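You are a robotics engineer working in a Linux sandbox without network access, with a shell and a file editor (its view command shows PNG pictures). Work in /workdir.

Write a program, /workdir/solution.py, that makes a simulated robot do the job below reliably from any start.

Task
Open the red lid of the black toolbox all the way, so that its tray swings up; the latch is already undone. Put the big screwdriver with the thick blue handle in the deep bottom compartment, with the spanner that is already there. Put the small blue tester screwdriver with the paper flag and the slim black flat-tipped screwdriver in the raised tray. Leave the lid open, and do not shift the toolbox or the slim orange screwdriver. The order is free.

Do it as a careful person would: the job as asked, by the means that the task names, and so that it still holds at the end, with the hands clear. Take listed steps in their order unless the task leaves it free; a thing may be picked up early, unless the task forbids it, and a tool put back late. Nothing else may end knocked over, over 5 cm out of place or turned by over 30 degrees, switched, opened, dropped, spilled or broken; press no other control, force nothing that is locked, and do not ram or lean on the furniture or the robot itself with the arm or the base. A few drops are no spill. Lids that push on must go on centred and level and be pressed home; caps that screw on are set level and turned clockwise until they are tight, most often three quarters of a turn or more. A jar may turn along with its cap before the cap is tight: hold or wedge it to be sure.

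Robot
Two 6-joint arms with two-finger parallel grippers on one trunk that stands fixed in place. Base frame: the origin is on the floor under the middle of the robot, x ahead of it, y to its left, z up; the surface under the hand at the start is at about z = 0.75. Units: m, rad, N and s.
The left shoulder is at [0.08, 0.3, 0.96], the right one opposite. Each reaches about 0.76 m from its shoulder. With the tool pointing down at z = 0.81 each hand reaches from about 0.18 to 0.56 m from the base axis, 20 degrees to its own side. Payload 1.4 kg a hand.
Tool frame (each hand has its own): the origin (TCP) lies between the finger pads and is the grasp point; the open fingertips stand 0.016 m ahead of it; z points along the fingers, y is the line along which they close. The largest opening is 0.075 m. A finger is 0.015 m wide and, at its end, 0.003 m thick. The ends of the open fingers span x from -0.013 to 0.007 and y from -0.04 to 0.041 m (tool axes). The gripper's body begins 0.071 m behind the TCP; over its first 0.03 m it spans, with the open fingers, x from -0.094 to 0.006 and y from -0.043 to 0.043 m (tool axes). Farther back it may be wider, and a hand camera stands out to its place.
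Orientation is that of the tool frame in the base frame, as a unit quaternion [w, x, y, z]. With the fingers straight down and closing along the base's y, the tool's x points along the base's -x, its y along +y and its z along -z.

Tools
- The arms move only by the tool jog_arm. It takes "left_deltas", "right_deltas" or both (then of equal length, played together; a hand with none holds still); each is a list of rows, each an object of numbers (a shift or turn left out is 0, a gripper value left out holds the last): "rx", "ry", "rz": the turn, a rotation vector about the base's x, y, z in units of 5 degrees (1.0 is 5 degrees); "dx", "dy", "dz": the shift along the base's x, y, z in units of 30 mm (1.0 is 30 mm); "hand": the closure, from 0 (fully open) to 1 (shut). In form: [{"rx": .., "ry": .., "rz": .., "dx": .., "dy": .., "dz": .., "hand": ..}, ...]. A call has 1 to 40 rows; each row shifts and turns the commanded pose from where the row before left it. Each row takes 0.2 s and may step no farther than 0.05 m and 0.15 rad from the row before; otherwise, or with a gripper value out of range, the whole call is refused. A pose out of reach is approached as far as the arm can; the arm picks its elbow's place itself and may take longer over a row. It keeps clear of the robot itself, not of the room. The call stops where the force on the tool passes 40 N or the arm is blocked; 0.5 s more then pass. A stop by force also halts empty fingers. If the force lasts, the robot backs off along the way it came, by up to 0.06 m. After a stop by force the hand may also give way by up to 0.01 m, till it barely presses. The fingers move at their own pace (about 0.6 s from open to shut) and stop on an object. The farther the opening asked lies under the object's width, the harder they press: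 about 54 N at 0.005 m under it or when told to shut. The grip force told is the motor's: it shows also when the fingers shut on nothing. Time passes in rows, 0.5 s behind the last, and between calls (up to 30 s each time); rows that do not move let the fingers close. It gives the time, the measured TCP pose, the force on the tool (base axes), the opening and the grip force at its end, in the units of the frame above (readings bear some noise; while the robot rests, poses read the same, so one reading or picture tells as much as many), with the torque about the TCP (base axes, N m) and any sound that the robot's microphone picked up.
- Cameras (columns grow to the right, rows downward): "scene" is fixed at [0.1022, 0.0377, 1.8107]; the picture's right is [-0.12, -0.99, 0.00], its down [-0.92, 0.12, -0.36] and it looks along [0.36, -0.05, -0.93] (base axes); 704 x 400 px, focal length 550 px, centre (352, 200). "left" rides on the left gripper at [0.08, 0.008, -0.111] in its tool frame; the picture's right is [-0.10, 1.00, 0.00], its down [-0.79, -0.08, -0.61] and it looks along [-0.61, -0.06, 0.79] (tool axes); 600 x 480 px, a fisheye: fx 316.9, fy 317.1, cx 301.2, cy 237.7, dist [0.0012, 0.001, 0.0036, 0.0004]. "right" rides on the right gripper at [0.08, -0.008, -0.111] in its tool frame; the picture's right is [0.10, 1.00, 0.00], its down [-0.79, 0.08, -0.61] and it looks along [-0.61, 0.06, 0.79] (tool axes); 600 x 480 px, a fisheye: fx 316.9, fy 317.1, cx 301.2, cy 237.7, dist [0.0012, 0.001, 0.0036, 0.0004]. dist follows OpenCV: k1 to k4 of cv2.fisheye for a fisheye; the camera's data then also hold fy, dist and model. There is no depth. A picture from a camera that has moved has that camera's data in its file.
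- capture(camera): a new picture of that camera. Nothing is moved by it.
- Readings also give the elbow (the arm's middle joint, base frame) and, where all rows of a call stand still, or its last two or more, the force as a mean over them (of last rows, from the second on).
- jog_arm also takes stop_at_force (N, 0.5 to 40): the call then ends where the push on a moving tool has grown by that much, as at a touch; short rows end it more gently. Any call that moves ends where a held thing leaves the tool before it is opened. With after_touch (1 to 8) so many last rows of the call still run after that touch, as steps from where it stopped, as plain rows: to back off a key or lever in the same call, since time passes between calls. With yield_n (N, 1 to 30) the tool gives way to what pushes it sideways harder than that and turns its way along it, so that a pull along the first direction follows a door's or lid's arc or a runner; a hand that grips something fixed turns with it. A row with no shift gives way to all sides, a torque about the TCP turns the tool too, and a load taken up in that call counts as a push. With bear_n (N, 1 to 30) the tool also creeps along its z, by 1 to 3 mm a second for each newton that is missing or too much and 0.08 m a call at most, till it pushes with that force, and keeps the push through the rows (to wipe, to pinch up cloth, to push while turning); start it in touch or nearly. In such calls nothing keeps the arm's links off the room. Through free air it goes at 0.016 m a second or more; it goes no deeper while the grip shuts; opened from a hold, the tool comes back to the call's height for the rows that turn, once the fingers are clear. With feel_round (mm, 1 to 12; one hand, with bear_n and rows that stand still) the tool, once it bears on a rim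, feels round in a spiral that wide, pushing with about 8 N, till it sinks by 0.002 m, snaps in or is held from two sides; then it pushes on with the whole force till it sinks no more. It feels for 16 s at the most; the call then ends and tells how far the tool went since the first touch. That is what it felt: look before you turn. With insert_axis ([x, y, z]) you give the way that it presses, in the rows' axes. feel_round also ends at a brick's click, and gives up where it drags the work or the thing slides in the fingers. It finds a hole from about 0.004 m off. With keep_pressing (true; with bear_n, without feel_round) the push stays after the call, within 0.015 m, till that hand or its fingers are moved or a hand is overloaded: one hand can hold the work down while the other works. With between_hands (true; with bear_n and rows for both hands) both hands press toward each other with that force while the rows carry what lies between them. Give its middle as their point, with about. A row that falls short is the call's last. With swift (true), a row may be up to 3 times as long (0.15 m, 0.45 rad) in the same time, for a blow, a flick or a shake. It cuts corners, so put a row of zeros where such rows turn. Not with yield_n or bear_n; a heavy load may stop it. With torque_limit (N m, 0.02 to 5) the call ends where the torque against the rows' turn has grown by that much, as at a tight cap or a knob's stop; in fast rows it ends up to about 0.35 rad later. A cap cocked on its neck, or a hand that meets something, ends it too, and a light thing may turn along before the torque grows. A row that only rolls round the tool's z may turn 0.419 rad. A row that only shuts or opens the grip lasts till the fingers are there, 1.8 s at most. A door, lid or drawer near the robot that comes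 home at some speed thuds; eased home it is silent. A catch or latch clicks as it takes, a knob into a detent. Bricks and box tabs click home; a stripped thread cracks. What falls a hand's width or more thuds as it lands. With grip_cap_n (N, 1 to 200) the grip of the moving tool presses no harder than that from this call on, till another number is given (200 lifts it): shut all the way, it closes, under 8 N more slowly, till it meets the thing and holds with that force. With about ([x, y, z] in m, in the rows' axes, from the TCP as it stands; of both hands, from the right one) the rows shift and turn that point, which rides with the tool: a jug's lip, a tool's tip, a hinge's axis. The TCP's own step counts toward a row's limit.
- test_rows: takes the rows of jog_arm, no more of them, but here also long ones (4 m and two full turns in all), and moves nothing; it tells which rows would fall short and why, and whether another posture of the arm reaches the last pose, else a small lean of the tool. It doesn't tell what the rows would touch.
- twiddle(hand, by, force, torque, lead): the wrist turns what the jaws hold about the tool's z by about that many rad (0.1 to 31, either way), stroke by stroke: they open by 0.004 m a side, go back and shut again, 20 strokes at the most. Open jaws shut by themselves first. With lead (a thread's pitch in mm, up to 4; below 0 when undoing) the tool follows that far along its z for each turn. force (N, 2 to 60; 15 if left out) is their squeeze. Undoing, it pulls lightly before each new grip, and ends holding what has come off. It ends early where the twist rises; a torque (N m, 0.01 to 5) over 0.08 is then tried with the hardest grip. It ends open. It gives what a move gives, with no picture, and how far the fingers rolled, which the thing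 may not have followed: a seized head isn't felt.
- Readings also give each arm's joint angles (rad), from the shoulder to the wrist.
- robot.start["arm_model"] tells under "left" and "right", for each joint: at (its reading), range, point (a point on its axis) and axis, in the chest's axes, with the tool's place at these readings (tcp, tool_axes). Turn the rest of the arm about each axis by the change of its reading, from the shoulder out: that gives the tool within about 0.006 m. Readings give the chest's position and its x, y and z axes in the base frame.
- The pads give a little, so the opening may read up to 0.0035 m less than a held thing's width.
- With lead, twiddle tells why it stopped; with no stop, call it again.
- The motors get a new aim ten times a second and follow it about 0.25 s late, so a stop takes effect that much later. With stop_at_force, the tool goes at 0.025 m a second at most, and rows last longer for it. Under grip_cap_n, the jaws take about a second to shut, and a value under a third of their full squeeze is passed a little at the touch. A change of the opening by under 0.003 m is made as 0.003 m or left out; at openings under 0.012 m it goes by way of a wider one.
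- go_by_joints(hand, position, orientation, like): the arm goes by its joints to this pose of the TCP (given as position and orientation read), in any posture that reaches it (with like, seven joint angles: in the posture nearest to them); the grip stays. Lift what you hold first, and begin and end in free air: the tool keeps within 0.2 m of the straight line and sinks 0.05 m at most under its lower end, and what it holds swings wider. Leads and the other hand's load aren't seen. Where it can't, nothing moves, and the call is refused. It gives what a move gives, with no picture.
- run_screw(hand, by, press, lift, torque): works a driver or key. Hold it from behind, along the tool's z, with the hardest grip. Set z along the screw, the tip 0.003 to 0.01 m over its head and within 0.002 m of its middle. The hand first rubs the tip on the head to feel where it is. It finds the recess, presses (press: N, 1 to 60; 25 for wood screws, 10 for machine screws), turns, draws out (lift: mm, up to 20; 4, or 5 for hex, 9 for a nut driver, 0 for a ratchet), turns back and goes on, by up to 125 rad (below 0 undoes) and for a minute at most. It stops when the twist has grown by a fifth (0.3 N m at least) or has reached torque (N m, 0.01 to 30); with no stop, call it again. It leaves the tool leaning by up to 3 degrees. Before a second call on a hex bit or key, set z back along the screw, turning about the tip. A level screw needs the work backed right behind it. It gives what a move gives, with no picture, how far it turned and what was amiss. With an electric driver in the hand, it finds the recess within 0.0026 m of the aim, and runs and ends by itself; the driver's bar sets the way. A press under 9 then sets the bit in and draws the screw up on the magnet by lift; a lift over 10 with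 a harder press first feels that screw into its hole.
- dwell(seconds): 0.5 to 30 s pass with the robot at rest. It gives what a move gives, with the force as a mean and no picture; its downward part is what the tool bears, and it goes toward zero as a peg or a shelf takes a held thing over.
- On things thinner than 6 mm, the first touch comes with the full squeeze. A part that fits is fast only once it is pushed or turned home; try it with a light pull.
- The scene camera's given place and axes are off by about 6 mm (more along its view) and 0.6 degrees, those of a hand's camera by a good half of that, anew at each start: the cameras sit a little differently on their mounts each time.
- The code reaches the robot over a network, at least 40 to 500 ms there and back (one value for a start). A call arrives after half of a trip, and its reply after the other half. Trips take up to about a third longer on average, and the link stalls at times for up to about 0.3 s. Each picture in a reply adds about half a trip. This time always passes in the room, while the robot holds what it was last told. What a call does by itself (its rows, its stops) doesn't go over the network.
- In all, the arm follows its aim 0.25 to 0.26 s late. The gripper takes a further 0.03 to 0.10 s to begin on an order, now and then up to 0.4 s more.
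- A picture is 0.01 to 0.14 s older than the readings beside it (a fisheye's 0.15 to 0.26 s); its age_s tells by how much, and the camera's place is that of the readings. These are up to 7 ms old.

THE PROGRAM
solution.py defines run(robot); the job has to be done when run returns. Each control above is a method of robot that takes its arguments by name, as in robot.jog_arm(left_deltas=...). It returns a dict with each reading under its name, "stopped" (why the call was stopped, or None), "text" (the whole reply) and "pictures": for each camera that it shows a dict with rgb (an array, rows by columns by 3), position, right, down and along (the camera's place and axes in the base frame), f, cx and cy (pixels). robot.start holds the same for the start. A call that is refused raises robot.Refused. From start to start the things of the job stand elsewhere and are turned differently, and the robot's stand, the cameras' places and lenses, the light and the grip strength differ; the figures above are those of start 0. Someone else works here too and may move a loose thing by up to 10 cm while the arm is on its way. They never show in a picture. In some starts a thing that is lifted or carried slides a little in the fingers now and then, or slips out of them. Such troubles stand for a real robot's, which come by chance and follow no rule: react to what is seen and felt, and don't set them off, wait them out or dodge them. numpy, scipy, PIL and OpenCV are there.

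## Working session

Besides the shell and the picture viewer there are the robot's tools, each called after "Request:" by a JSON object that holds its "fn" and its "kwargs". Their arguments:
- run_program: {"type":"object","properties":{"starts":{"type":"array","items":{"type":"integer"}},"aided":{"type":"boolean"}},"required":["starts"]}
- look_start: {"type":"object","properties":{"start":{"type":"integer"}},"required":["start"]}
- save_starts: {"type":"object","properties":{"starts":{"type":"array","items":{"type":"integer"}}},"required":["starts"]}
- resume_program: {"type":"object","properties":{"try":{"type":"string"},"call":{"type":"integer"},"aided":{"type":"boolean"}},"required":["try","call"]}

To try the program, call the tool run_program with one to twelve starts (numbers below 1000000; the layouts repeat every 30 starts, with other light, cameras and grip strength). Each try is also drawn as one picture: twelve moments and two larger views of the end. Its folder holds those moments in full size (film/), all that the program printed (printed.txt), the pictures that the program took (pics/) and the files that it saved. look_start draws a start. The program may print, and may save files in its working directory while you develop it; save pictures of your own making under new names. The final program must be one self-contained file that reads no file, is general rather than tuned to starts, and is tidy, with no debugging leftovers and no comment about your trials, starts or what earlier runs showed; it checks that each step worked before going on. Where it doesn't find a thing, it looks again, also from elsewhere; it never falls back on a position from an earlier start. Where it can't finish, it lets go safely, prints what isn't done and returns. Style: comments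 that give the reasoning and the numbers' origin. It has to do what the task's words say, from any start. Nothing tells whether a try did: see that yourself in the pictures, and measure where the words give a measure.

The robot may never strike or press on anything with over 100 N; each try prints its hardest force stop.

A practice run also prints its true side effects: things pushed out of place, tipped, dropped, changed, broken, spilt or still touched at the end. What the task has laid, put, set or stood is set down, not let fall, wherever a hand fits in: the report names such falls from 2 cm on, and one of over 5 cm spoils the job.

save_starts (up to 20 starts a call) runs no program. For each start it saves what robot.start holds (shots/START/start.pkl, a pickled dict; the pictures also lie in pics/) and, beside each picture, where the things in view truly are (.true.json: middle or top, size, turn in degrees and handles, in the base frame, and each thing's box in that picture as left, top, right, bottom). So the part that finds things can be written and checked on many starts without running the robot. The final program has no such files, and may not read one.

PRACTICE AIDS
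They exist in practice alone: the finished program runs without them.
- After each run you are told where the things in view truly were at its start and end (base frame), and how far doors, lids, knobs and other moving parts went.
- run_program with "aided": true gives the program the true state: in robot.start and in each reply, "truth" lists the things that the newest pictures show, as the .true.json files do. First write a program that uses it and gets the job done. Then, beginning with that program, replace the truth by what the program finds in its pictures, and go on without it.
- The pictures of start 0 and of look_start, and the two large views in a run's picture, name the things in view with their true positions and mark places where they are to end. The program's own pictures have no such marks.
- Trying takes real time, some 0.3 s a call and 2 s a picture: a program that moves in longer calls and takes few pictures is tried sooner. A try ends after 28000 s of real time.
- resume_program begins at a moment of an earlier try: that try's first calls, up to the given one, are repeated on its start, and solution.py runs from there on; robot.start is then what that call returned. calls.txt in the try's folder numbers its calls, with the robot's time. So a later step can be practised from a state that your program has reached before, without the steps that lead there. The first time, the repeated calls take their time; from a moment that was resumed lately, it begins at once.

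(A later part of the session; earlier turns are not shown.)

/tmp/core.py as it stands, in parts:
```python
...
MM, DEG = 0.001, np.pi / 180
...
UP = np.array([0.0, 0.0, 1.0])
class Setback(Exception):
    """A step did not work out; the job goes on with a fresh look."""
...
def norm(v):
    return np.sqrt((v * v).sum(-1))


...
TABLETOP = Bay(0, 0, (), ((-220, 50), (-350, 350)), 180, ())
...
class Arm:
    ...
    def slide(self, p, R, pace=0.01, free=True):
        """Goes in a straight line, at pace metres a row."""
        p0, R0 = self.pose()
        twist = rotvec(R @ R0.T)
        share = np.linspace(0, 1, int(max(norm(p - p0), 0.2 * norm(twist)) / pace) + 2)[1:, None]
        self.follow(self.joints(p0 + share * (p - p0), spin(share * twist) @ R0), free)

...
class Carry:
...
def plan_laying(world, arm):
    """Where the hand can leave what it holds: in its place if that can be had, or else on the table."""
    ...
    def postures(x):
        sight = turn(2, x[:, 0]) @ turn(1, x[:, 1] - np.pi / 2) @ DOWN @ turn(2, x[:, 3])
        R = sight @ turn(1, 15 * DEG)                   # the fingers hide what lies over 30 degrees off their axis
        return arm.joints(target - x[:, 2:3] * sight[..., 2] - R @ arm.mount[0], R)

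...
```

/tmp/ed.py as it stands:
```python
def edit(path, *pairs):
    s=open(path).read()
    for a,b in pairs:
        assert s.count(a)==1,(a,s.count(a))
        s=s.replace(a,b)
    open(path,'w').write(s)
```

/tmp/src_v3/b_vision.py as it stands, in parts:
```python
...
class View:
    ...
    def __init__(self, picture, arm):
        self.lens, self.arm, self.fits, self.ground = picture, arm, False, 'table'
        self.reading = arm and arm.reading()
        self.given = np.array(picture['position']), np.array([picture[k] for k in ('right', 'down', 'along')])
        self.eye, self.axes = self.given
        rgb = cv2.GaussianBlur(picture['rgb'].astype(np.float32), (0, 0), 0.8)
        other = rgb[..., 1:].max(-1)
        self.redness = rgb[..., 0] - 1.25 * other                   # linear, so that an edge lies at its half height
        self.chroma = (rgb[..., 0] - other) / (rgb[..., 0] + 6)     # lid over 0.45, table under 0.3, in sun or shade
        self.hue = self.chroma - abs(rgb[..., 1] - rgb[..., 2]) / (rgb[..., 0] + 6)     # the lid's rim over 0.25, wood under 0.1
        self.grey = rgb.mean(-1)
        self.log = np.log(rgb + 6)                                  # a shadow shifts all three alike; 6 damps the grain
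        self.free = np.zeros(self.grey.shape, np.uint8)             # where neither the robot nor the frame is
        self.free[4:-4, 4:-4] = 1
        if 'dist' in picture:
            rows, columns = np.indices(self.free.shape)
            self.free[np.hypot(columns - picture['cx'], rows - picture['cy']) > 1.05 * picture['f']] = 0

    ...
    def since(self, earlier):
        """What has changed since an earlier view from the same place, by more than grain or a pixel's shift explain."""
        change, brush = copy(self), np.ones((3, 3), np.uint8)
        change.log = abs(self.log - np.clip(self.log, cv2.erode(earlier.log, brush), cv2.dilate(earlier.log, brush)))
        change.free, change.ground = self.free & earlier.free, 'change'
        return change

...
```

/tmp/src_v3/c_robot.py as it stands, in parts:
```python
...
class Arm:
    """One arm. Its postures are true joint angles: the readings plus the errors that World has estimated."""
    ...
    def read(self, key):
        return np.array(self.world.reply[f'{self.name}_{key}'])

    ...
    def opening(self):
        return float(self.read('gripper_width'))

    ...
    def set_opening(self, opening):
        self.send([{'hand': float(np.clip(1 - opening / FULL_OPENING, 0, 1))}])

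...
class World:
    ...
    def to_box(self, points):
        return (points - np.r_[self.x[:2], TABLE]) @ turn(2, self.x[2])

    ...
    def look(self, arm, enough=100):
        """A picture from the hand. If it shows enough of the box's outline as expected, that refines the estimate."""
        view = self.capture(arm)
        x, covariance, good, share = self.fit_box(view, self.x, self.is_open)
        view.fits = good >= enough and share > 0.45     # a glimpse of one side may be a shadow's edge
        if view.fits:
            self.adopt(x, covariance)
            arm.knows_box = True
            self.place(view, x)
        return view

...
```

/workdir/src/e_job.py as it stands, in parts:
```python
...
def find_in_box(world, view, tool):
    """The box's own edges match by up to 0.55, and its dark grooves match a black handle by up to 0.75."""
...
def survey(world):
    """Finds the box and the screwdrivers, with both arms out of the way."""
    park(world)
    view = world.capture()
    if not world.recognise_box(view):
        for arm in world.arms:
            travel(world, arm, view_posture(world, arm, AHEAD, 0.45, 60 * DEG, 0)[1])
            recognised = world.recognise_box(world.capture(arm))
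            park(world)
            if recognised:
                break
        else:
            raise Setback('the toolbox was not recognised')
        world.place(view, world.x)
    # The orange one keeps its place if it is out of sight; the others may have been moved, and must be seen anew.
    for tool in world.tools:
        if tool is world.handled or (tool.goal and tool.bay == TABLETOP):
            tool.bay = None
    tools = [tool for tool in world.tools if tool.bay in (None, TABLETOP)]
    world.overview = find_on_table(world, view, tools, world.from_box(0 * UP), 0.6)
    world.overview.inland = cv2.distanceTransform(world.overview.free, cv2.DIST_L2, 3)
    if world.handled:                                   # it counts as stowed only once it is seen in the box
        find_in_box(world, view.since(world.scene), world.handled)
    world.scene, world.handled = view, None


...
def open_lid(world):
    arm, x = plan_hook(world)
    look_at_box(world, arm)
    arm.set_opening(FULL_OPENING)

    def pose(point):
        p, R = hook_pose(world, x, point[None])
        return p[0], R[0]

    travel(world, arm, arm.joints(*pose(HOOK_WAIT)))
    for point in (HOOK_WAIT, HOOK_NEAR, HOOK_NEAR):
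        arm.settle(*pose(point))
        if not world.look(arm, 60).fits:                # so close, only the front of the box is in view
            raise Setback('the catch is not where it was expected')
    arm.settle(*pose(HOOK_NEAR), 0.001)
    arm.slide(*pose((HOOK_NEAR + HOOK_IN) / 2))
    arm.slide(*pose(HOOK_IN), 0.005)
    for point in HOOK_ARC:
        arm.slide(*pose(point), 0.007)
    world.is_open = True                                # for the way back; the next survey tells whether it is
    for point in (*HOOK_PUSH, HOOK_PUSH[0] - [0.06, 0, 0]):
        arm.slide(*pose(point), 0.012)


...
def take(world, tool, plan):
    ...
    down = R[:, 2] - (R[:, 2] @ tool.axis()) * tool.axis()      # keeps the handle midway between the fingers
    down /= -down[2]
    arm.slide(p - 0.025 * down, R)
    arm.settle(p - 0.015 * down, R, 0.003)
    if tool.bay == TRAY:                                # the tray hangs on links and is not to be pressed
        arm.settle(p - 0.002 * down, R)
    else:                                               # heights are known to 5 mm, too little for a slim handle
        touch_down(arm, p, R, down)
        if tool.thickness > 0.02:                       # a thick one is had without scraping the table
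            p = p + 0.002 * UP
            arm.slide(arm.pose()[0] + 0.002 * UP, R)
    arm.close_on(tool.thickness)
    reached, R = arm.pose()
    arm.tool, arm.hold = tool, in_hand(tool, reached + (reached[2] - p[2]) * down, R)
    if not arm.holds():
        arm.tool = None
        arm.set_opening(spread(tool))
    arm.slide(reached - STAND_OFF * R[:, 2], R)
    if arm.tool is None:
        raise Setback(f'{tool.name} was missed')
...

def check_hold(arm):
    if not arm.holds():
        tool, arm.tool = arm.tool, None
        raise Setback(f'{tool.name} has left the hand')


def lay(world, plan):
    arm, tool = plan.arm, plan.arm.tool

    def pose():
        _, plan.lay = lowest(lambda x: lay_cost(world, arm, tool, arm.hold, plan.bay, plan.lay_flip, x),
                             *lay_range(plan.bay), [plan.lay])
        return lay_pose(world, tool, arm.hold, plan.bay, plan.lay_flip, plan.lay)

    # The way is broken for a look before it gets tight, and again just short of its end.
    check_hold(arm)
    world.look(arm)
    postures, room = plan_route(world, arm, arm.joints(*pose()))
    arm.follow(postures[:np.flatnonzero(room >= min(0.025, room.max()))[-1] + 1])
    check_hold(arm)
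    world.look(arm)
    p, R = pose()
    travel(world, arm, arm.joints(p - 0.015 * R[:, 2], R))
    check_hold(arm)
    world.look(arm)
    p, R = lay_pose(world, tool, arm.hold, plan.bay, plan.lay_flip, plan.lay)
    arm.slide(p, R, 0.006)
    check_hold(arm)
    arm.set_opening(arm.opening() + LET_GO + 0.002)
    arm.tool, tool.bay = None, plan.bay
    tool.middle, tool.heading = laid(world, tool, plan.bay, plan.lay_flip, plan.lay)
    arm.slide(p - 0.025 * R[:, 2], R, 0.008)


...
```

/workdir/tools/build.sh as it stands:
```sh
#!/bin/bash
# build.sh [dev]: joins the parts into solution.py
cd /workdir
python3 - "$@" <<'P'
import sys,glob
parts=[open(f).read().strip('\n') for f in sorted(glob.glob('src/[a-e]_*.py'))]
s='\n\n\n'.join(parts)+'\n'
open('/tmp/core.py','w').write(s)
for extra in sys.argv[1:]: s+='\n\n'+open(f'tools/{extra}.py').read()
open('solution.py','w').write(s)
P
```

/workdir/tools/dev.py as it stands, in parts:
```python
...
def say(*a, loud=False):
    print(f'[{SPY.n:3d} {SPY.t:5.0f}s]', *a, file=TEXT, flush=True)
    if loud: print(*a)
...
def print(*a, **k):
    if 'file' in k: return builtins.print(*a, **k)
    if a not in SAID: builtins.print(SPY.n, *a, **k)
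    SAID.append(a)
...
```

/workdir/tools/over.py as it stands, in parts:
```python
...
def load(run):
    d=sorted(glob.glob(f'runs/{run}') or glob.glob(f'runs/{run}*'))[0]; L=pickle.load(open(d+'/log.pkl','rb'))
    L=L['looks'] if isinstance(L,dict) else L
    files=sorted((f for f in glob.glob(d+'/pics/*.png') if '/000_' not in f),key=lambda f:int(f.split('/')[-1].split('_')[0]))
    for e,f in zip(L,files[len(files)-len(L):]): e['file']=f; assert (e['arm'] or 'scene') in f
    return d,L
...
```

```bash
cd /workdir; cat > /tmp/o3.py <<'EOF'
import pickle,glob
for d in sorted(glob.glob('runs/02[4-6]*')):
    D=pickle.load(open(d+'/log.pkl','rb')); out=[]; cur=[]
    for e in D['looks']:
        if e['tool'] is not None and e['arm']: f=e['fits'][0]; cur.append(f'{f[1]}/{f[2]*100:.0f}')
        elif cur: out.append(' '.join(cur)+('' if e['tools'][k][2]!='table' else ' T')); cur=[]
        if e['tool'] is not None: k=e['tool']
    print(d[9:],' | '.join(out))
EOF
python /tmp/o3.py
```

```text
start15 0/0 68/92 75/83 | 22/92 115/81 206/87
start23 0/0 45/62 51/56 T | 127/90 130/53 123/47 | 41/55 53/49 46/49 T | 52/79 103/86 96/89 | 50/64 122/76 131/82
start38 38/64 39/64 29/40 T | 38/100 89/79 91/55 | 41/59 129/70 100/82 | 48/72 125/53 125/51
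start40 11/55 71/99 117/90 | 96/50 174/87 156/92 | 49/60 146/72 151/72
start43 70/64 182/67 88/56 | 34/89 148/80 142/90 | 64/65 113/76 99/80
start49 31/53 46/57 47/57 T | 50/98 147/60 171/56 | 58/57 70/61 60/61 T | 56/100 99/79 121/89 | 66/80 135/58 147/57
start12 0/0 173/70 29/37 | 15/94 148/81 125/83 | 22/85 141/85 159/90
start16 0/0 99/60 106/95 | 0/0 182/78 130/95 | 18/86 103/70 95/70
start17 74/69 190/68 130/53 | 57/51 117/89 129/81 | 74/57 147/82 150/90
start20 14/67 134/55 44/46 | 38/50 112/67 113/84 | 67/56 149/67 146/65
start21 0/0 60/98 64/73 | 0/0 145/84 119/83 | 77/51 174/73 120/52
start45 0/0 60/98 75/80 | 17/89 104/81 207/88 | 45/79 178/86 133/77
start22 16/89 139/81 102/57 | 37/67 102/88 102/85 | 83/72 168/62 183/64
start26 41/53 114/66 72/65 | 49/77 145/83 132/86 | 84/56 140/77 118/81
start27 0/0 80/78 83/69 T | 90/67 54/79 80/75 | 74/84 138/91 117/89 | 17/77 138/64 147/55
start28 81/48 57/58 77/88 T | 86/82 130/55 162/67 | 37/77 124/64 104/84 | 37/47 159/78 152/84
start29 50/77 143/84 55/48 | 35/100 132/81 125/87 | 20/100 165/69 119/53
start30 75/52 132/73 108/57 | 0/0 170/83 129/83 | 21/58 150/89 142/85
```

```bash
cd /workdir; cat > /tmp/e4.py <<'EOF'
exec(open('/tmp/ed.py').read())
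edit('src/e_job.py',
("""    tools = [tool for tool in world.tools if tool.bay in (None, TABLETOP)]
""","""    held = [arm.tool for arm in world.arms]
    tools = [tool for tool in world.tools if tool.bay in (None, TABLETOP) and tool not in held]
"""),
("""    if world.handled:                                   # it counts as stowed only once it is seen in the box
        find_in_box(world, view.since(world.scene), world.handled)
    world.scene, world.handled = view, None
""","""    if world.handled and world.handled not in held:     # it counts as stowed only once it is seen in the box
        find_in_box(world, view.since(world.scene), world.handled)
        world.handled = None
    world.scene = view
"""),
("def lay(world, plan):\n","def lay(world, plan, just_surveyed=False):\n"),
("""    check_hold(arm)
    world.look(arm)
    p, R = pose()
""","""    check_hold(arm)
    if not world.look(arm).shows_box and plan.bay != TABLETOP and not just_surveyed:
        raise Setback('the toolbox is not where it was expected')
    p, R = pose()
"""),
("""            check_hold(arm)
            lay(world, plan_laying(world, arm))
    survey(world)
""","""            check_hold(arm)
    survey(world)
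    for arm in world.arms:
        if arm.tool:
            lay(world, plan_laying(world, arm), just_surveyed=True)
            return True
"""),
("        if not world.look(arm, 60).fits:                # so close, only the front of the box is in view\n",
 "        if not world.look(arm, 60).fits:                # so close, only the front of the box is in view\n"))
edit('src/c_robot.py',
("""        view.fits = good >= enough and share > 0.45     # a glimpse of one side may be a shadow's edge
""","""        view.shows_box = good >= 40 and share > 0.45
        view.fits = view.shows_box and good >= (enough if share < 0.8 else 50)      # a glimpse may be a shadow's edge
"""))
edit('src/b_vision.py',
("""        self.lens, self.arm, self.fits, self.ground = picture, arm, False, 'table'
""","""        self.lens, self.arm, self.ground = picture, arm, 'table'
        self.shows_box = self.fits = False                          # where expected; enough of it to measure by
"""))
EOF
python /tmp/e4.py
cat > tools/fault.py <<'EOF'
# ---- fault injection for practice: the fingers open once on the way
_follow = Arm.follow
FAULT = dict(count=0, done=False)
def follow(arm, postures, free=True):
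    if 'rng' not in FAULT:
        FAULT['rng'] = rng = np.random.default_rng(int(SPY.start['pictures']['scene']['rgb'].sum()))
        FAULT['which'], FAULT['share'] = rng.integers(3), rng.uniform(0.1, 1)
    if arm.tool and not FAULT['done'] and len(postures) > 6 and arm.tool is arm.world.tools[FAULT['which']]:
        FAULT['done'] = True
        _follow(arm, postures[:max(1, int(len(postures) * FAULT['share']))], free)
        say('FAULT', arm.tool.name, round(FAULT['share'], 2), arm.world.to_box(arm.pose()[0]) / MM, loud=True)
        arm.set_opening(arm.opening() + 0.012); arm.set_opening(0)
        raise Setback('dropped on purpose')
    return _follow(arm, postures, free)
Arm.follow = follow
EOF
tools/build.sh dev fault
```

```text
(no output)
```

Request:
{"fn": "run_program", "kwargs": {"starts": [60,62,66,71,74,81], "aided": true}}

```text
start 60: the program ran to its end; ended at 614 s after 213 calls; force stops 0; side effects: none; picture: runs/027_start60/film.png
truly, at the start (base frame, m): toolbox lid middle [0.539, -0.033, 0.871], turned to -0.0 degrees (shut 0.0, open 120.0); big cross-head screwdriver middle [0.484, 0.204, 0.76], turned -2.0 degrees; mains tester screwdriver middle [0.473, -0.285, 0.756], turned -125.0 degrees; toolbox tray inside top [0.546, -0.058, 0.834], turned -90.0 degrees; slim flat screwdriver middle [0.571, 0.314, 0.755], turned 85.0 degrees; tester flag label middle [0.446, -0.289, 0.754], turned to 4.0 degrees (shut 0.0, open 170.0); slim cross-head screwdriver middle [0.608, -0.433, 0.755], turned 0.0 degrees; toolbox latch middle [0.462, -0.033, 0.81], turned to 160.0 degrees (shut 0.0, open 160.0); toolbox handle middle [0.568, -0.033, 0.88], turned to -0.0 degrees (shut 0.0, open 90.0); toolbox middle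 [0.536, -0.033, 0.797], turned -90.0 degrees
truly, at the end (base frame, m): toolbox lid middle [0.674, -0.033, 0.897], turned to 120.0 degrees (shut 0.0, open 120.0); big cross-head screwdriver middle [0.516, -0.024, 0.763], turned -93.0 degrees; toolbox bottom top [0.528, -0.033, 0.754], turned -90.0 degrees; mains tester screwdriver middle [0.634, -0.062, 0.868], turned -96.0 degrees; toolbox tray inside top [0.621, -0.058, 0.862], turned -90.0 degrees; slim flat screwdriver middle [0.536, -0.057, 0.767], turned 38.0 degrees
truly, parts that move: toolbox lid turns from 0 (shut) to 120 (open) degrees: -0 at the start, -0 to 120 on the way, 120 at the end; tester flag label turns from 0 (shut) to 170 (open) degrees: 4 at the start, -19.5 to 4.1 on the way, -19.5 at the end; toolbox latch turns from 0 (shut) to 160 (open) degrees: 160 at the start, 160 to 160 on the way, 160 at the end; toolbox handle turns from 0 (shut) to 90 (open) degrees: -0 at the start, -0 to -0 on the way, 0 at the end; toolbox tray turns from 0 (shut) to 120 (open) degrees: 120 at the start, 120 to 120 on the way, 120 at the end; right tray link turns from 0 (shut) to 120 (open) degrees: 120 at the start, 120 to 120 on the way, 120 at the end; left tray link turns from 0 (shut) to 120 (open) degrees: 120 at the start, 120 to 120 on the way, 120 at the end
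79 FAULT the slim black screwdriver 0.92 [ 58.5  48.8 208.7]
81 Setback: dropped on purpose.
81 Setback: the slim black screwdriver has left the hand.
83 Setback: no way was found to carry the slim black screwdriver.
110 Setback: the slim black screwdriver was not found.
213 Not done: the slim black screwdriver was not seen in its place.
213 END cpu 87

start 62: the program ran to its end; ended at 262 s after 130 calls; force stops 0; side effects: none; picture: runs/027_start62/film.png
truly, at the start (base frame, m): toolbox lid middle [0.489, -0.215, 0.871], turned to -0.0 degrees (shut 0.0, open 120.0); big cross-head screwdriver middle [0.425, 0.024, 0.76], turned 56.0 degrees; mains tester screwdriver middle [0.445, -0.466, 0.756], turned -118.0 degrees; toolbox tray inside top [0.496, -0.24, 0.834], turned -90.0 degrees; slim flat screwdriver middle [0.519, 0.077, 0.755], turned 82.0 degrees; toolbox latch middle [0.412, -0.215, 0.81], turned to 160.0 degrees (shut 0.0, open 160.0); toolbox handle middle [0.518, -0.215, 0.88], turned to -0.0 degrees (shut 0.0, open 90.0); toolbox middle [0.486, -0.215, 0.797], turned -90.0 degrees; tester flag label middle [0.419, -0.473, 0.754], turned to 4.0 degrees (shut 0.0, open 170.0); slim cross-head screwdriver middle [0.558, -0.615, 0.755], turned 0.0 degrees; right cable port cover middle [0.75, -0.399, 0.738], turned -90.0 degrees
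truly, at the end (base frame, m): toolbox lid middle [0.625, -0.215, 0.897], turned to 120.0 degrees (shut 0.0, open 120.0); big cross-head screwdriver middle [0.466, -0.215, 0.766], turned -91.0 degrees; toolbox bottom top [0.478, -0.215, 0.754], turned -90.0 degrees; mains tester screwdriver middle [0.581, -0.235, 0.868], turned -91.0 degrees; toolbox tray inside top [0.572, -0.24, 0.862], turned -90.0 degrees; slim flat screwdriver middle [0.561, -0.242, 0.867], turned -87.0 degrees; slim cross-head screwdriver middle [0.558, -0.615, 0.755], turned 0.0 degrees
truly, parts that move: toolbox lid turns from 0 (shut) to 120 (open) degrees: -0 at the start, -0 to 120 on the way, 120 at the end; toolbox latch turns from 0 (shut) to 160 (open) degrees: 160 at the start, 160 to 160 on the way, 160 at the end; toolbox handle turns from 0 (shut) to 90 (open) degrees: -0 at the start, -0 to -0 on the way, 0 at the end; tester flag label turns from 0 (shut) to 170 (open) degrees: 4 at the start, -14.5 to 4.1 on the way, -14.5 at the end; toolbox tray turns from 0 (shut) to 120 (open) degrees: 120 at the start, 120 to 120 on the way, 120 at the end; left tray link turns from 0 (shut) to 120 (open) degrees: 120 at the start, 120 to 120 on the way, 120 at the end; right tray link turns from 0 (shut) to 120 (open) degrees: 120 at the start, 120 to 120 on the way, 120 at the end
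77 FAULT the slim black screwdriver 0.36 [ 46.7 222.  155.1]
79 Setback: dropped on purpose.
79 Setback: the slim black screwdriver has left the hand.
130 Done: the lid is open and the screwdrivers are in their places.
130 END cpu 52

start 66: the program ran to its end; ended at 285 s after 137 calls; force stops 0; side effects: none; picture: runs/027_start66/film.png
truly, at the start (base frame, m): toolbox lid middle [0.589, -0.16, 0.871], turned to -0.0 degrees (shut 0.0, open 120.0); big cross-head screwdriver middle [0.583, 0.035, 0.76], turned 20.0 degrees; mains tester screwdriver middle [0.67, -0.402, 0.756], turned 61.0 degrees; toolbox tray inside top [0.596, -0.185, 0.834], turned -90.0 degrees; slim flat screwdriver middle [0.656, 0.122, 0.755], turned 158.0 degrees; toolbox latch middle [0.512, -0.16, 0.81], turned to 160.0 degrees (shut 0.0, open 160.0); toolbox middle [0.586, -0.16, 0.797], turned -90.0 degrees; toolbox handle middle [0.618, -0.16, 0.88], turned to -0.0 degrees (shut 0.0, open 90.0); tester flag label middle [0.696, -0.396, 0.754], turned to 4.0 degrees (shut 0.0, open 170.0); slim cross-head screwdriver middle [0.658, -0.56, 0.755], turned 0.0 degrees
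truly, at the end (base frame, m): toolbox lid middle [0.724, -0.16, 0.897], turned to 120.0 degrees (shut 0.0, open 120.0); big cross-head screwdriver middle [0.559, -0.151, 0.763], turned 80.0 degrees; toolbox bottom top [0.578, -0.16, 0.754], turned -90.0 degrees; mains tester screwdriver middle [0.674, -0.237, 0.88], turned 90.0 degrees; toolbox tray inside top [0.671, -0.185, 0.862], turned -90.0 degrees; slim flat screwdriver middle [0.694, -0.179, 0.867], turned 89.0 degrees
truly, parts that move: toolbox lid turns from 0 (shut) to 120 (open) degrees: -0 at the start, -0 to 120 on the way, 120 at the end; toolbox latch turns from 0 (shut) to 160 (open) degrees: 160 at the start, 160 to 160 on the way, 160 at the end; toolbox handle turns from 0 (shut) to 90 (open) degrees: -0 at the start, -0 to -0 on the way, 0 at the end; tester flag label turns from 0 (shut) to 170 (open) degrees: 4 at the start, -162.7 to 4 on the way, -154.6 at the end; left tray link turns from 0 (shut) to 120 (open) degrees: 120 at the start, 120 to 120 on the way, 120 at the end; toolbox tray turns from 0 (shut) to 120 (open) degrees: 120 at the start, 120 to 120 on the way, 120 at the end; right tray link turns from 0 (shut) to 120 (open) degrees: 120 at the start, 120 to 120 on the way, 120 at the end
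133 FAULT the blue tester 0.83 [  77.9 -127.3  213.2]
135 Setback: dropped on purpose.
135 Setback: the blue tester has left the hand.
137 Done: the lid is open and the screwdrivers are in their places.
137 END cpu 56

start 71: the program ran to its end; ended at 251 s after 107 calls; force stops 0; side effects: none; picture: runs/027_start71/film.png
truly, at the start (base frame, m): toolbox lid middle [0.53, -0.05, 0.871], turned to -0.0 degrees (shut 0.0, open 120.0); big cross-head screwdriver middle [0.441, 0.226, 0.76], turned -90.0 degrees; mains tester screwdriver middle [0.549, -0.359, 0.756], turned -135.0 degrees; toolbox tray inside top [0.537, -0.075, 0.834], turned -90.0 degrees; slim flat screwdriver middle [0.641, 0.292, 0.755], turned 86.0 degrees; tester flag label middle [0.522, -0.357, 0.754], turned to 4.0 degrees (shut 0.0, open 170.0); toolbox latch middle [0.453, -0.05, 0.81], turned to 160.0 degrees (shut 0.0, open 160.0); slim cross-head screwdriver middle [0.599, -0.45, 0.755], turned 0.0 degrees; toolbox handle middle [0.559, -0.05, 0.88], turned to -0.0 degrees (shut 0.0, open 90.0); toolbox middle [0.527, -0.05, 0.797], turned -90.0 degrees
truly, at the end (base frame, m): toolbox lid middle [0.665, -0.05, 0.897], turned to 120.0 degrees (shut 0.0, open 120.0); big cross-head screwdriver middle [0.509, -0.037, 0.763], turned -94.0 degrees; toolbox bottom top [0.519, -0.05, 0.754], turned -90.0 degrees; mains tester screwdriver middle [0.61, -0.078, 0.868], turned 92.0 degrees; toolbox tray inside top [0.612, -0.075, 0.862], turned -90.0 degrees; slim flat screwdriver middle [0.581, 0.058, 0.885], turned -172.0 degrees
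truly, parts that move: toolbox lid turns from 0 (shut) to 120 (open) degrees: -0 at the start, -0 to 120 on the way, 120 at the end; tester flag label turns from 0 (shut) to 170 (open) degrees: 4 at the start, 4 to 4.1 on the way, 4.1 at the end; toolbox latch turns from 0 (shut) to 160 (open) degrees: 160 at the start, 160 to 160 on the way, 160 at the end; toolbox handle turns from 0 (shut) to 90 (open) degrees: -0 at the start, -0 to -0 on the way, 0 at the end; left tray link turns from 0 (shut) to 120 (open) degrees: 120 at the start, 120 to 120 on the way, 120 at the end; toolbox tray turns from 0 (shut) to 120 (open) degrees: 120 at the start, 120 to 120 on the way, 120 at the end; right tray link turns from 0 (shut) to 120 (open) degrees: 120 at the start, 120 to 120 on the way, 120 at the end
76 FAULT the slim black screwdriver 0.88 [ 79.1  98.  231.7]
78 Setback: dropped on purpose.
78 Setback: the slim black screwdriver has left the hand.
107 Done: the lid is open and the screwdrivers are in their places.
107 END cpu 35

start 74: the program ran to its end; ended at 272 s after 139 calls; force stops 0; side effects: none; picture: runs/027_start74/film.png
truly, at the start (base frame, m): toolbox lid middle [0.539, 0.029, 0.871], turned to -0.0 degrees (shut 0.0, open 120.0); big cross-head screwdriver middle [0.516, 0.237, 0.76], turned 168.0 degrees; mains tester screwdriver middle [0.611, -0.263, 0.756], turned 41.0 degrees; toolbox tray inside top [0.546, 0.004, 0.834], turned -90.0 degrees; slim flat screwdriver middle [0.568, 0.35, 0.755], turned 117.0 degrees; slim cross-head screwdriver middle [0.608, -0.371, 0.755], turned 0.0 degrees; tester flag label middle [0.638, -0.267, 0.754], turned to 4.0 degrees (shut 0.0, open 170.0); toolbox latch middle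 [0.462, 0.029, 0.81], turned to 160.0 degrees (shut 0.0, open 160.0); toolbox handle middle [0.568, 0.029, 0.88], turned to -0.0 degrees (shut 0.0, open 90.0); toolbox middle [0.536, 0.029, 0.797], turned -90.0 degrees; right cable port cover middle [0.8, -0.399, 0.738], turned -90.0 degrees
truly, at the end (base frame, m): toolbox lid middle [0.674, 0.029, 0.897], turned to 120.0 degrees (shut 0.0, open 120.0); big cross-head screwdriver middle [0.515, 0.045, 0.765], turned 77.0 degrees; toolbox bottom top [0.528, 0.029, 0.754], turned -90.0 degrees; mains tester screwdriver middle [0.631, 0.006, 0.868], turned 92.0 degrees; toolbox tray inside top [0.621, 0.004, 0.862], turned -90.0 degrees; slim flat screwdriver middle [0.609, 0.017, 0.867], turned -95.0 degrees
truly, parts that move: toolbox lid turns from 0 (shut) to 120 (open) degrees: -0 at the start, -0 to 120 on the way, 120 at the end; tester flag label turns from 0 (shut) to 170 (open) degrees: 4 at the start, 4 to 4.1 on the way, 4 at the end; toolbox latch turns from 0 (shut) to 160 (open) degrees: 160 at the start, 160 to 160 on the way, 160 at the end; toolbox handle turns from 0 (shut) to 90 (open) degrees: -0 at the start, -0 to -0 on the way, 0 at the end; toolbox tray turns from 0 (shut) to 120 (open) degrees: 120 at the start, 120 to 120 on the way, 120 at the end; right tray link turns from 0 (shut) to 120 (open) degrees: 120 at the start, 120 to 120 on the way, 120 at the end; left tray link turns from 0 (shut) to 120 (open) degrees: 120 at the start, 120 to 120 on the way, 120 at the end
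58 FAULT the big blue screwdriver 0.31 [ 31.6 182.8 168.5]
60 Setback: dropped on purpose.
60 Setback: the big blue screwdriver has left the hand.
139 Done: the lid is open and the screwdrivers are in their places.
139 END cpu 46

start 81: the program ran to its end; ended at 238 s after 115 calls; force stops 0; side effects: none; picture: runs/027_start81/film.png
truly, at the start (base frame, m): toolbox lid middle [0.492, 0.0, 0.871], turned to -0.0 degrees (shut 0.0, open 120.0); big cross-head screwdriver middle [0.403, 0.276, 0.76], turned -90.0 degrees; mains tester screwdriver middle [0.471, -0.25, 0.756], turned 0.0 degrees; toolbox tray inside top [0.499, -0.025, 0.834], turned -90.0 degrees; slim flat screwdriver middle [0.618, 0.305, 0.755], turned -88.0 degrees; tester flag label middle [0.489, -0.27, 0.754], turned to 4.0 degrees (shut 0.0, open 170.0); toolbox latch middle [0.415, 0.0, 0.81], turned to 160.0 degrees (shut 0.0, open 160.0); toolbox handle middle [0.521, 0.0, 0.88], turned to -0.0 degrees (shut 0.0, open 90.0); toolbox middle [0.489, 0.0, 0.797], turned -90.0 degrees
truly, at the end (base frame, m): toolbox lid middle [0.627, 0.0, 0.897], turned to 120.0 degrees (shut 0.0, open 120.0); big cross-head screwdriver middle [0.47, 0.005, 0.768], turned -86.0 degrees; toolbox bottom top [0.481, 0.0, 0.754], turned -90.0 degrees; mains tester screwdriver middle [0.575, -0.009, 0.868], turned 73.0 degrees; toolbox tray inside top [0.574, -0.025, 0.862], turned -90.0 degrees; slim flat screwdriver middle [0.559, -0.01, 0.867], turned -100.0 degrees
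truly, parts that move: toolbox lid turns from 0 (shut) to 120 (open) degrees: -0 at the start, -0 to 120 on the way, 120 at the end; tester flag label turns from 0 (shut) to 170 (open) degrees: 4 at the start, 2.7 to 4.1 on the way, 2.7 at the end; toolbox latch turns from 0 (shut) to 160 (open) degrees: 160 at the start, 160 to 160 on the way, 160 at the end; toolbox handle turns from 0 (shut) to 90 (open) degrees: -0 at the start, -0 to -0 on the way, 0 at the end; toolbox tray turns from 0 (shut) to 120 (open) degrees: 120 at the start, 120 to 120 on the way, 120 at the end; left tray link turns from 0 (shut) to 120 (open) degrees: 120 at the start, 120 to 120 on the way, 120 at the end; right tray link turns from 0 (shut) to 120 (open) degrees: 120 at the start, 120 to 120 on the way, 120 at the end
111 FAULT the blue tester 0.97 [ 85.1 -51.3 195.6]
113 Setback: dropped on purpose.
113 Setback: the blue tester has left the hand.
115 Done: the lid is open and the screwdrivers are in their places.
115 END cpu 40
```

```bash
cd /workdir; cat > /tmp/o4.py <<'EOF'
import pickle,glob,numpy as np
L=pickle.load(open('tools/L.pkl','rb'))
NAMES=['big cross-head screwdriver','slim flat screwdriver','mains tester screwdriver','slim cross-head screwdriver']
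for d in sorted(glob.glob('runs/0*/log.pkl')):
    if d<'runs/016': continue
    s=int(d.split('start')[1].split('/')[0]); D=pickle.load(open(d,'rb')); out=[]
    for k in range(4):
        for e in D['looks']:
            m,h,b=e['tools'][k]
            if b=='table':
                off=(m[:2]-e['x'][:2])-(np.array(L[s%30][NAMES[k]]['centre'][:2])-L[s%30]['toolbox lid']['centre'][:2])
                out.append(f'{1000*np.linalg.norm(off):.0f}'); break
        else: out.append('-')
    print(d[5:-8],*out,end=' | ')
EOF
python /tmp/o4.py
```

```text
016_start19 4 6 4 5 | 016_start6 1 3 2 2 | 017_start1 3 4 2 487 | 017_start18 5 5 3 5 | 017_start2 3 2 2 5 | 017_start24 2 2 1 - | 017_start25 1 2 8 11 | 017_start7 - - - - | 021_start3 3 5 3 3 | 021_start31 1 2 3 263 | 021_start32 4 4 0 - | 021_start37 7 7 1 637 | 021_start4 2 1 3 3 | 021_start48 5 3 4 619 | 021_start5 3 6 4 11 | 021_start8 4 15 5 5 | 022_start3 3 6 3 3 | 022_start31 1 2 3 263 | 022_start37 7 7 1 637 | 022_start4 2 1 3 3 | 022_start48 5 2 3 620 | 022_start5 3 6 4 11 | 023_start10 5 402 5 5 | 023_start11 4 7 4 8 | 023_start13 2 572 3 523 | 023_start14 3 2 3 1 | 023_start8 4 15 5 5 | 023_start9 4 6 2 8 | 024_start15 3 1 2 14 | 024_start23 3 2 5 10 | 024_start38 6 4 6 7 | 024_start40 5 319 1 7 | 024_start43 2 4 2 3 | 024_start49 3 5 1 10 | 025_start12 5 3 1 2 | 025_start16 5 5 4 - | 025_start17 5 5 1 5 | 025_start20 2 4 2 3 | 025_start21 3 2 1 2 | 025_start45 5 1 6 8 | 026_start22 2 5 3 - | 026_start26 2 4 1 - | 026_start27 7 7 7 10 | 026_start28 10 3 3 11 | 026_start29 9 3 3 4 | 026_start30 5 6 2 8 | 027_start60 2 2 4 7 | 027_start62 5 6 4 4 | 027_start66 5 3 1 8 | 027_start71 4 7 3 304 | 027_start74 2 5 3 9 | 027_start81 1 3 2 5 | 
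```

```bash
cd /workdir; for r in runs/022* runs/027*; do echo $r; grep -E 'held off' $r/log.txt | sed -E 's/^\[ *([0-9]+) +[0-9]+s\] +held off/\1/; s/ +/ /g; s/model/m/; s/tilt/t/; s/yaw/y/' | paste - - - ; done
```

```text
runs/022_start3
52 [-3.6 -3. 2.1] t 3 m 0 y -2 w 25.9	54 [-2.5 -6.8 1.6] t 8 m 1 y -2 w 25.9	56 [-2. -5.4 1.9] t 9 m 5 y -2 w 25.9
77 [-4.3 1.3 2.9] t 6 m 0 y -0 w 10.5	79 [-8.5 -1. 5.6] t 11 m 1 y -1 w 10.5	81 [-9.2 -0.8 5.5] t 13 m 2 y -1 w 10.5
107 [ 1.1 -3.7 1.2] t 2 m 0 y 0 w 13.5	109 [-6.8 3.7 2.7] t 11 m 1 y 3 w 13.5	111 [-8.1 2.6 2.8] t 11 m 3 y 3 w 13.5
runs/022_start31
47 [-1.3 2.4 0.9] t 3 m 0 y -3 w 25.9	49 [-0. -0.7 1.9] t 11 m 0 y -3 w 25.9	51 [-0.4 -0.6 2.3] t 11 m 4 y -4 w 25.9
71 [-3.8 -0.1 2.2] t 0 m 0 y -1 w 10.4	73 [-2.1 -0.4 0.8] t 8 m 0 y -0 w 10.4	75 [-2.6 0.3 2.1] t 6 m 2 y -0 w 10.4
96 [-0.9 -3.2 1.7] t 3 m 0 y 0 w 13.9	98 [-6.3 -3.7 -2.8] t 6 m 4 y -0 w 13.9	100 [-7.3 -1.3 -3.2] t 5 m 3 y 1 w 13.9
runs/022_start37
51 [7.2 3.5 8. ] t 4 m 0 y 3 w 23.0	53 [4.7 4.9 6.3] t 24 m 4 y 1 w 23.0	55 [4. 4.6 6.7] t 27 m 4 y 0 w 23.0
90 [2.8 2.5 4.3] t 2 m 0 y 0 w 9.0	92 [3.4 0.1 2.6] t 21 m 1 y -0 w 9.0	94 [ 3.1 -0.6 2.8] t 24 m 0 y -1 w 9.0
115 [ 2.2 -0.2 -0.3] t 6 m 0 y 1 w 10.5	118 [ 4.6 0.3 -0.5] t 24 m 11 y 1 w 10.5	120 [ 6. 0.1 -0.9] t 16 m 4 y 1 w 10.5
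141 [ 1.7 3.6 -2.6] t 2 m 0 y -1 w 13.7	143 [ 2.6 0.2 -2.7] t 30 m 10 y 0 w 13.7	145 [ 3.8 0.5 -2. ] t 30 m 4 y -0 w 13.7
runs/022_start4
57 [-2.4 -6.2 1.7] t 3 m 0 y 2 w 26.3	59 [ 1.1 -2.2 2.3] t 23 m 1 y -0 w 25.9	61 [ 1.2 -1.5 3.4] t 20 m 4 y -0 w 25.9
88 [ 2.1 -5.1 -1.9] t 2 m 0 y -1 w 10.4	90 [-1.7 0. 1.2] t 42 m 1 y -2 w 10.4	92 [-4.7 0.9 0.4] t 42 m 3 y -2 w 10.4
122 [-1.1 6.1 0.1] t 2 m 0 y -0 w 13.7	124 [-0.9 -0.6 0.5] t 16 m 7 y -1 w 13.7	126 [ 1.1 -0.8 -0.3] t 14 m 4 y -1 w 13.7
runs/022_start48
52 [ 3. -4.3 3.4] t 3 m 0 y -1 w 25.3	54 [7.5 3.3 1.9] t 19 m 1 y -2 w 25.3	56 [7.2 3.6 2.8] t 18 m 2 y -2 w 25.3
74 [6.6 2.6 5.9] t 1 m 1 y 0 w 9.0	76 [ 3.3 1.6 -1.9] t 15 m 0 y 1 w 9.0	78 [-2.2 1.5 -1. ] t 14 m 0 y 1 w 9.0
98 [ 2.3 -3.2 2.4] t 3 m 0 y 0 w 13.8	100 [-1.3 -3. -0.8] t 9 m 1 y -1 w 13.8	102 [-2.4 -2.6 1. ] t 8 m 3 y -0 w 13.8
runs/022_start5
54 [-5.5 -7.9 2.7] t 3 m 0 y 3 w 26.1	56 [-3.3 -8.7 3.9] t 9 m 1 y 3 w 26.1	58 [-3.8 -7.8 3. ] t 9 m 5 y 3 w 26.1
78 [-5.5 -4.2 2.3] t 12 m 0 y -1 w 9.9	80 [-7.3 -0.9 3. ] t 8 m 1 y -2 w 9.9	82 [-5.8 -1. 3. ] t 9 m 2 y -1 w 9.9
104 [-2.3 0.4 -0.2] t 2 m 0 y 0 w 13.5	106 [ 6. -0.6 -4. ] t 15 m 6 y -0 w 13.5	108 [ 4.1 -0.2 -2.3] t 14 m 4 y 0 w 13.5
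runs/027_start60
52 [ 1.8 -2. 2. ] t 3 m 0 y -2 w 25.8	54 [-3.1 -2.1 4.9] t 11 m 2 y -1 w 25.8	56 [-2.7 -3.2 5.1] t 10 m 4 y -1 w 25.8
78 [ 1. -3.4 -1. ] t 0 m 0 y -0 w 10.6	129 [ 0. 2.4 -0.6] t 2 m 0 y 0 w 13.7	131 [-0.6 0. -1.2] t 29 m 9 y 0 w 13.7
133 [ 0.7 -0.4 -1.7] t 28 m 5 y 1 w 13.7		
runs/027_start62
53 [ 1.6 -2.3 7.2] t 3 m 0 y 3 w 25.4	55 [-2. -3.1 5. ] t 17 m 3 y 2 w 25.2	57 [-3.1 -3.4 4.8] t 12 m 3 y 2 w 25.2
76 [ 0.3 -0.1 4.5] t 7 m 0 y 1 w 9.2	95 [-0.9 -0.5 5.2] t 5 m 0 y 0 w 9.2	97 [-5.5 -0.6 -0.3] t 36 m 3 y -1 w 9.2
99 [-5.6 0.4 -0.3] t 32 m 0 y -1 w 9.2	121 [ 3. 1.6 -0.3] t 2 m 0 y 1 w 14.0	123 [-1.6 1.4 -2.6] t 15 m 4 y -0 w 14.0
125 [-2.3 0.8 -1.8] t 14 m 3 y 0 w 13.8		
runs/027_start66
53 [6.7 2.2 4.6] t 3 m 0 y 6 w 23.0	55 [-3.6 8. 10.5] t 30 m 7 y 3 w 23.0	57 [-4.8 7.3 10.8] t 32 m 5 y 3 w 23.0
82 [ 3.4 2.8 -0.7] t 3 m 0 y 0 w 10.5	84 [ 1.7 -0.6 2.1] t 4 m 4 y -0 w 10.5	86 [-0.5 -1. 1.4] t 4 m 2 y 1 w 10.5
107 [ 1.8 -2. 1. ] t 1 m 0 y 1 w 10.6	109 [ 6. -3.8 -4.5] t 26 m 3 y 1 w 10.6	111 [ 3.5 0.6 -2.5] t 25 m 4 y 2 w 10.6
132 [ 4.4 -2.1 0.3] t 14 m 0 y 1 w 12.0		
runs/027_start71
50 [-1.8 -2.1 5.1] t 3 m 0 y 1 w 25.7	52 [ 0.2 -0.6 4.5] t 12 m 0 y 0 w 25.7	54 [ 1.7 -0.7 5.2] t 10 m 4 y 0 w 25.7
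75 [ 6.6 -1.9 -0.6] t 14 m 0 y -0 w 9.2	98 [5.3 2.4 0.6] t 2 m 0 y -0 w 13.8	100 [ 3.5 -1.2 -1.9] t 29 m 8 y 0 w 13.8
102 [ 3.7 -0.7 -1.7] t 27 m 3 y 1 w 13.8		
runs/027_start74
57 [ 2.1 -1.4 -0.6] t 3 m 0 y 1 w 26.3	80 [ 1.4 -0.1 2.4] t 120 m 0 y -1 w 25.5	82 [ 3.7 -3.4 3.2] t 138 m 4 y -1 w 25.5
84 [ 3. -3.7 3. ] t 136 m 4 y -1 w 25.5	104 [ 5. -0.6 2.7] t 3 m 0 y -1 w 10.4	106 [2.2 1.3 0.1] t 42 m 10 y -1 w 10.4
108 [0.5 0.4 0.6] t 37 m 2 y -1 w 10.4	130 [-5.4 6.4 0.4] t 2 m 0 y 1 w 13.7	132 [-6. -1.2 1.9] t 35 m 2 y 2 w 13.7
134 [-7.3 -0.7 2.8] t 34 m 4 y 2 w 13.7		
runs/027_start81
55 [-6. -3.3 5.1] t 3 m 0 y -0 w 25.7	57 [-1.4 -1.3 4. ] t 11 m 2 y -1 w 25.7	59 [-0.2 -1. 3.3] t 10 m 5 y -0 w 25.7
79 [2.6 0.5 4.1] t 10 m 0 y -0 w 9.5	81 [ 2.7 -1.3 1.7] t 7 m 2 y -1 w 9.5	83 [ 1.6 -1. 1.5] t 9 m 3 y -0 w 9.5
110 [-8. 8.2 -1.4] t 2 m 0 y -0 w 13.5		
```

```bash
cd /workdir; cat > /tmp/e5.py <<'EOF'
exec(open('/tmp/ed.py').read())
edit('src/e_job.py',
("""        if tool.thickness > 0.02:                       # a thick one is had without scraping the table
            p = p + 0.002 * UP
            arm.slide(arm.pose()[0] + 0.002 * UP, R)
""","""        if tool.thickness > 0.02:                       # for a thick one the fingertips need not keep pressing
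            arm.slide(*arm.pose())
"""))
EOF
python /tmp/e5.py; tools/build.sh dev; python -c "
import random; random.seed(5); a=[random.randrange(1000,999999) for _ in range(12)]; print(a,[x%30 for x in a])"
```

```text
[654159, 268853, 778820, 376951, 834820, 724985, 989230, 883388, 776839, 684704, 968127, 556787] [9, 23, 20, 1, 10, 5, 10, 8, 19, 14, 27, 17]
```

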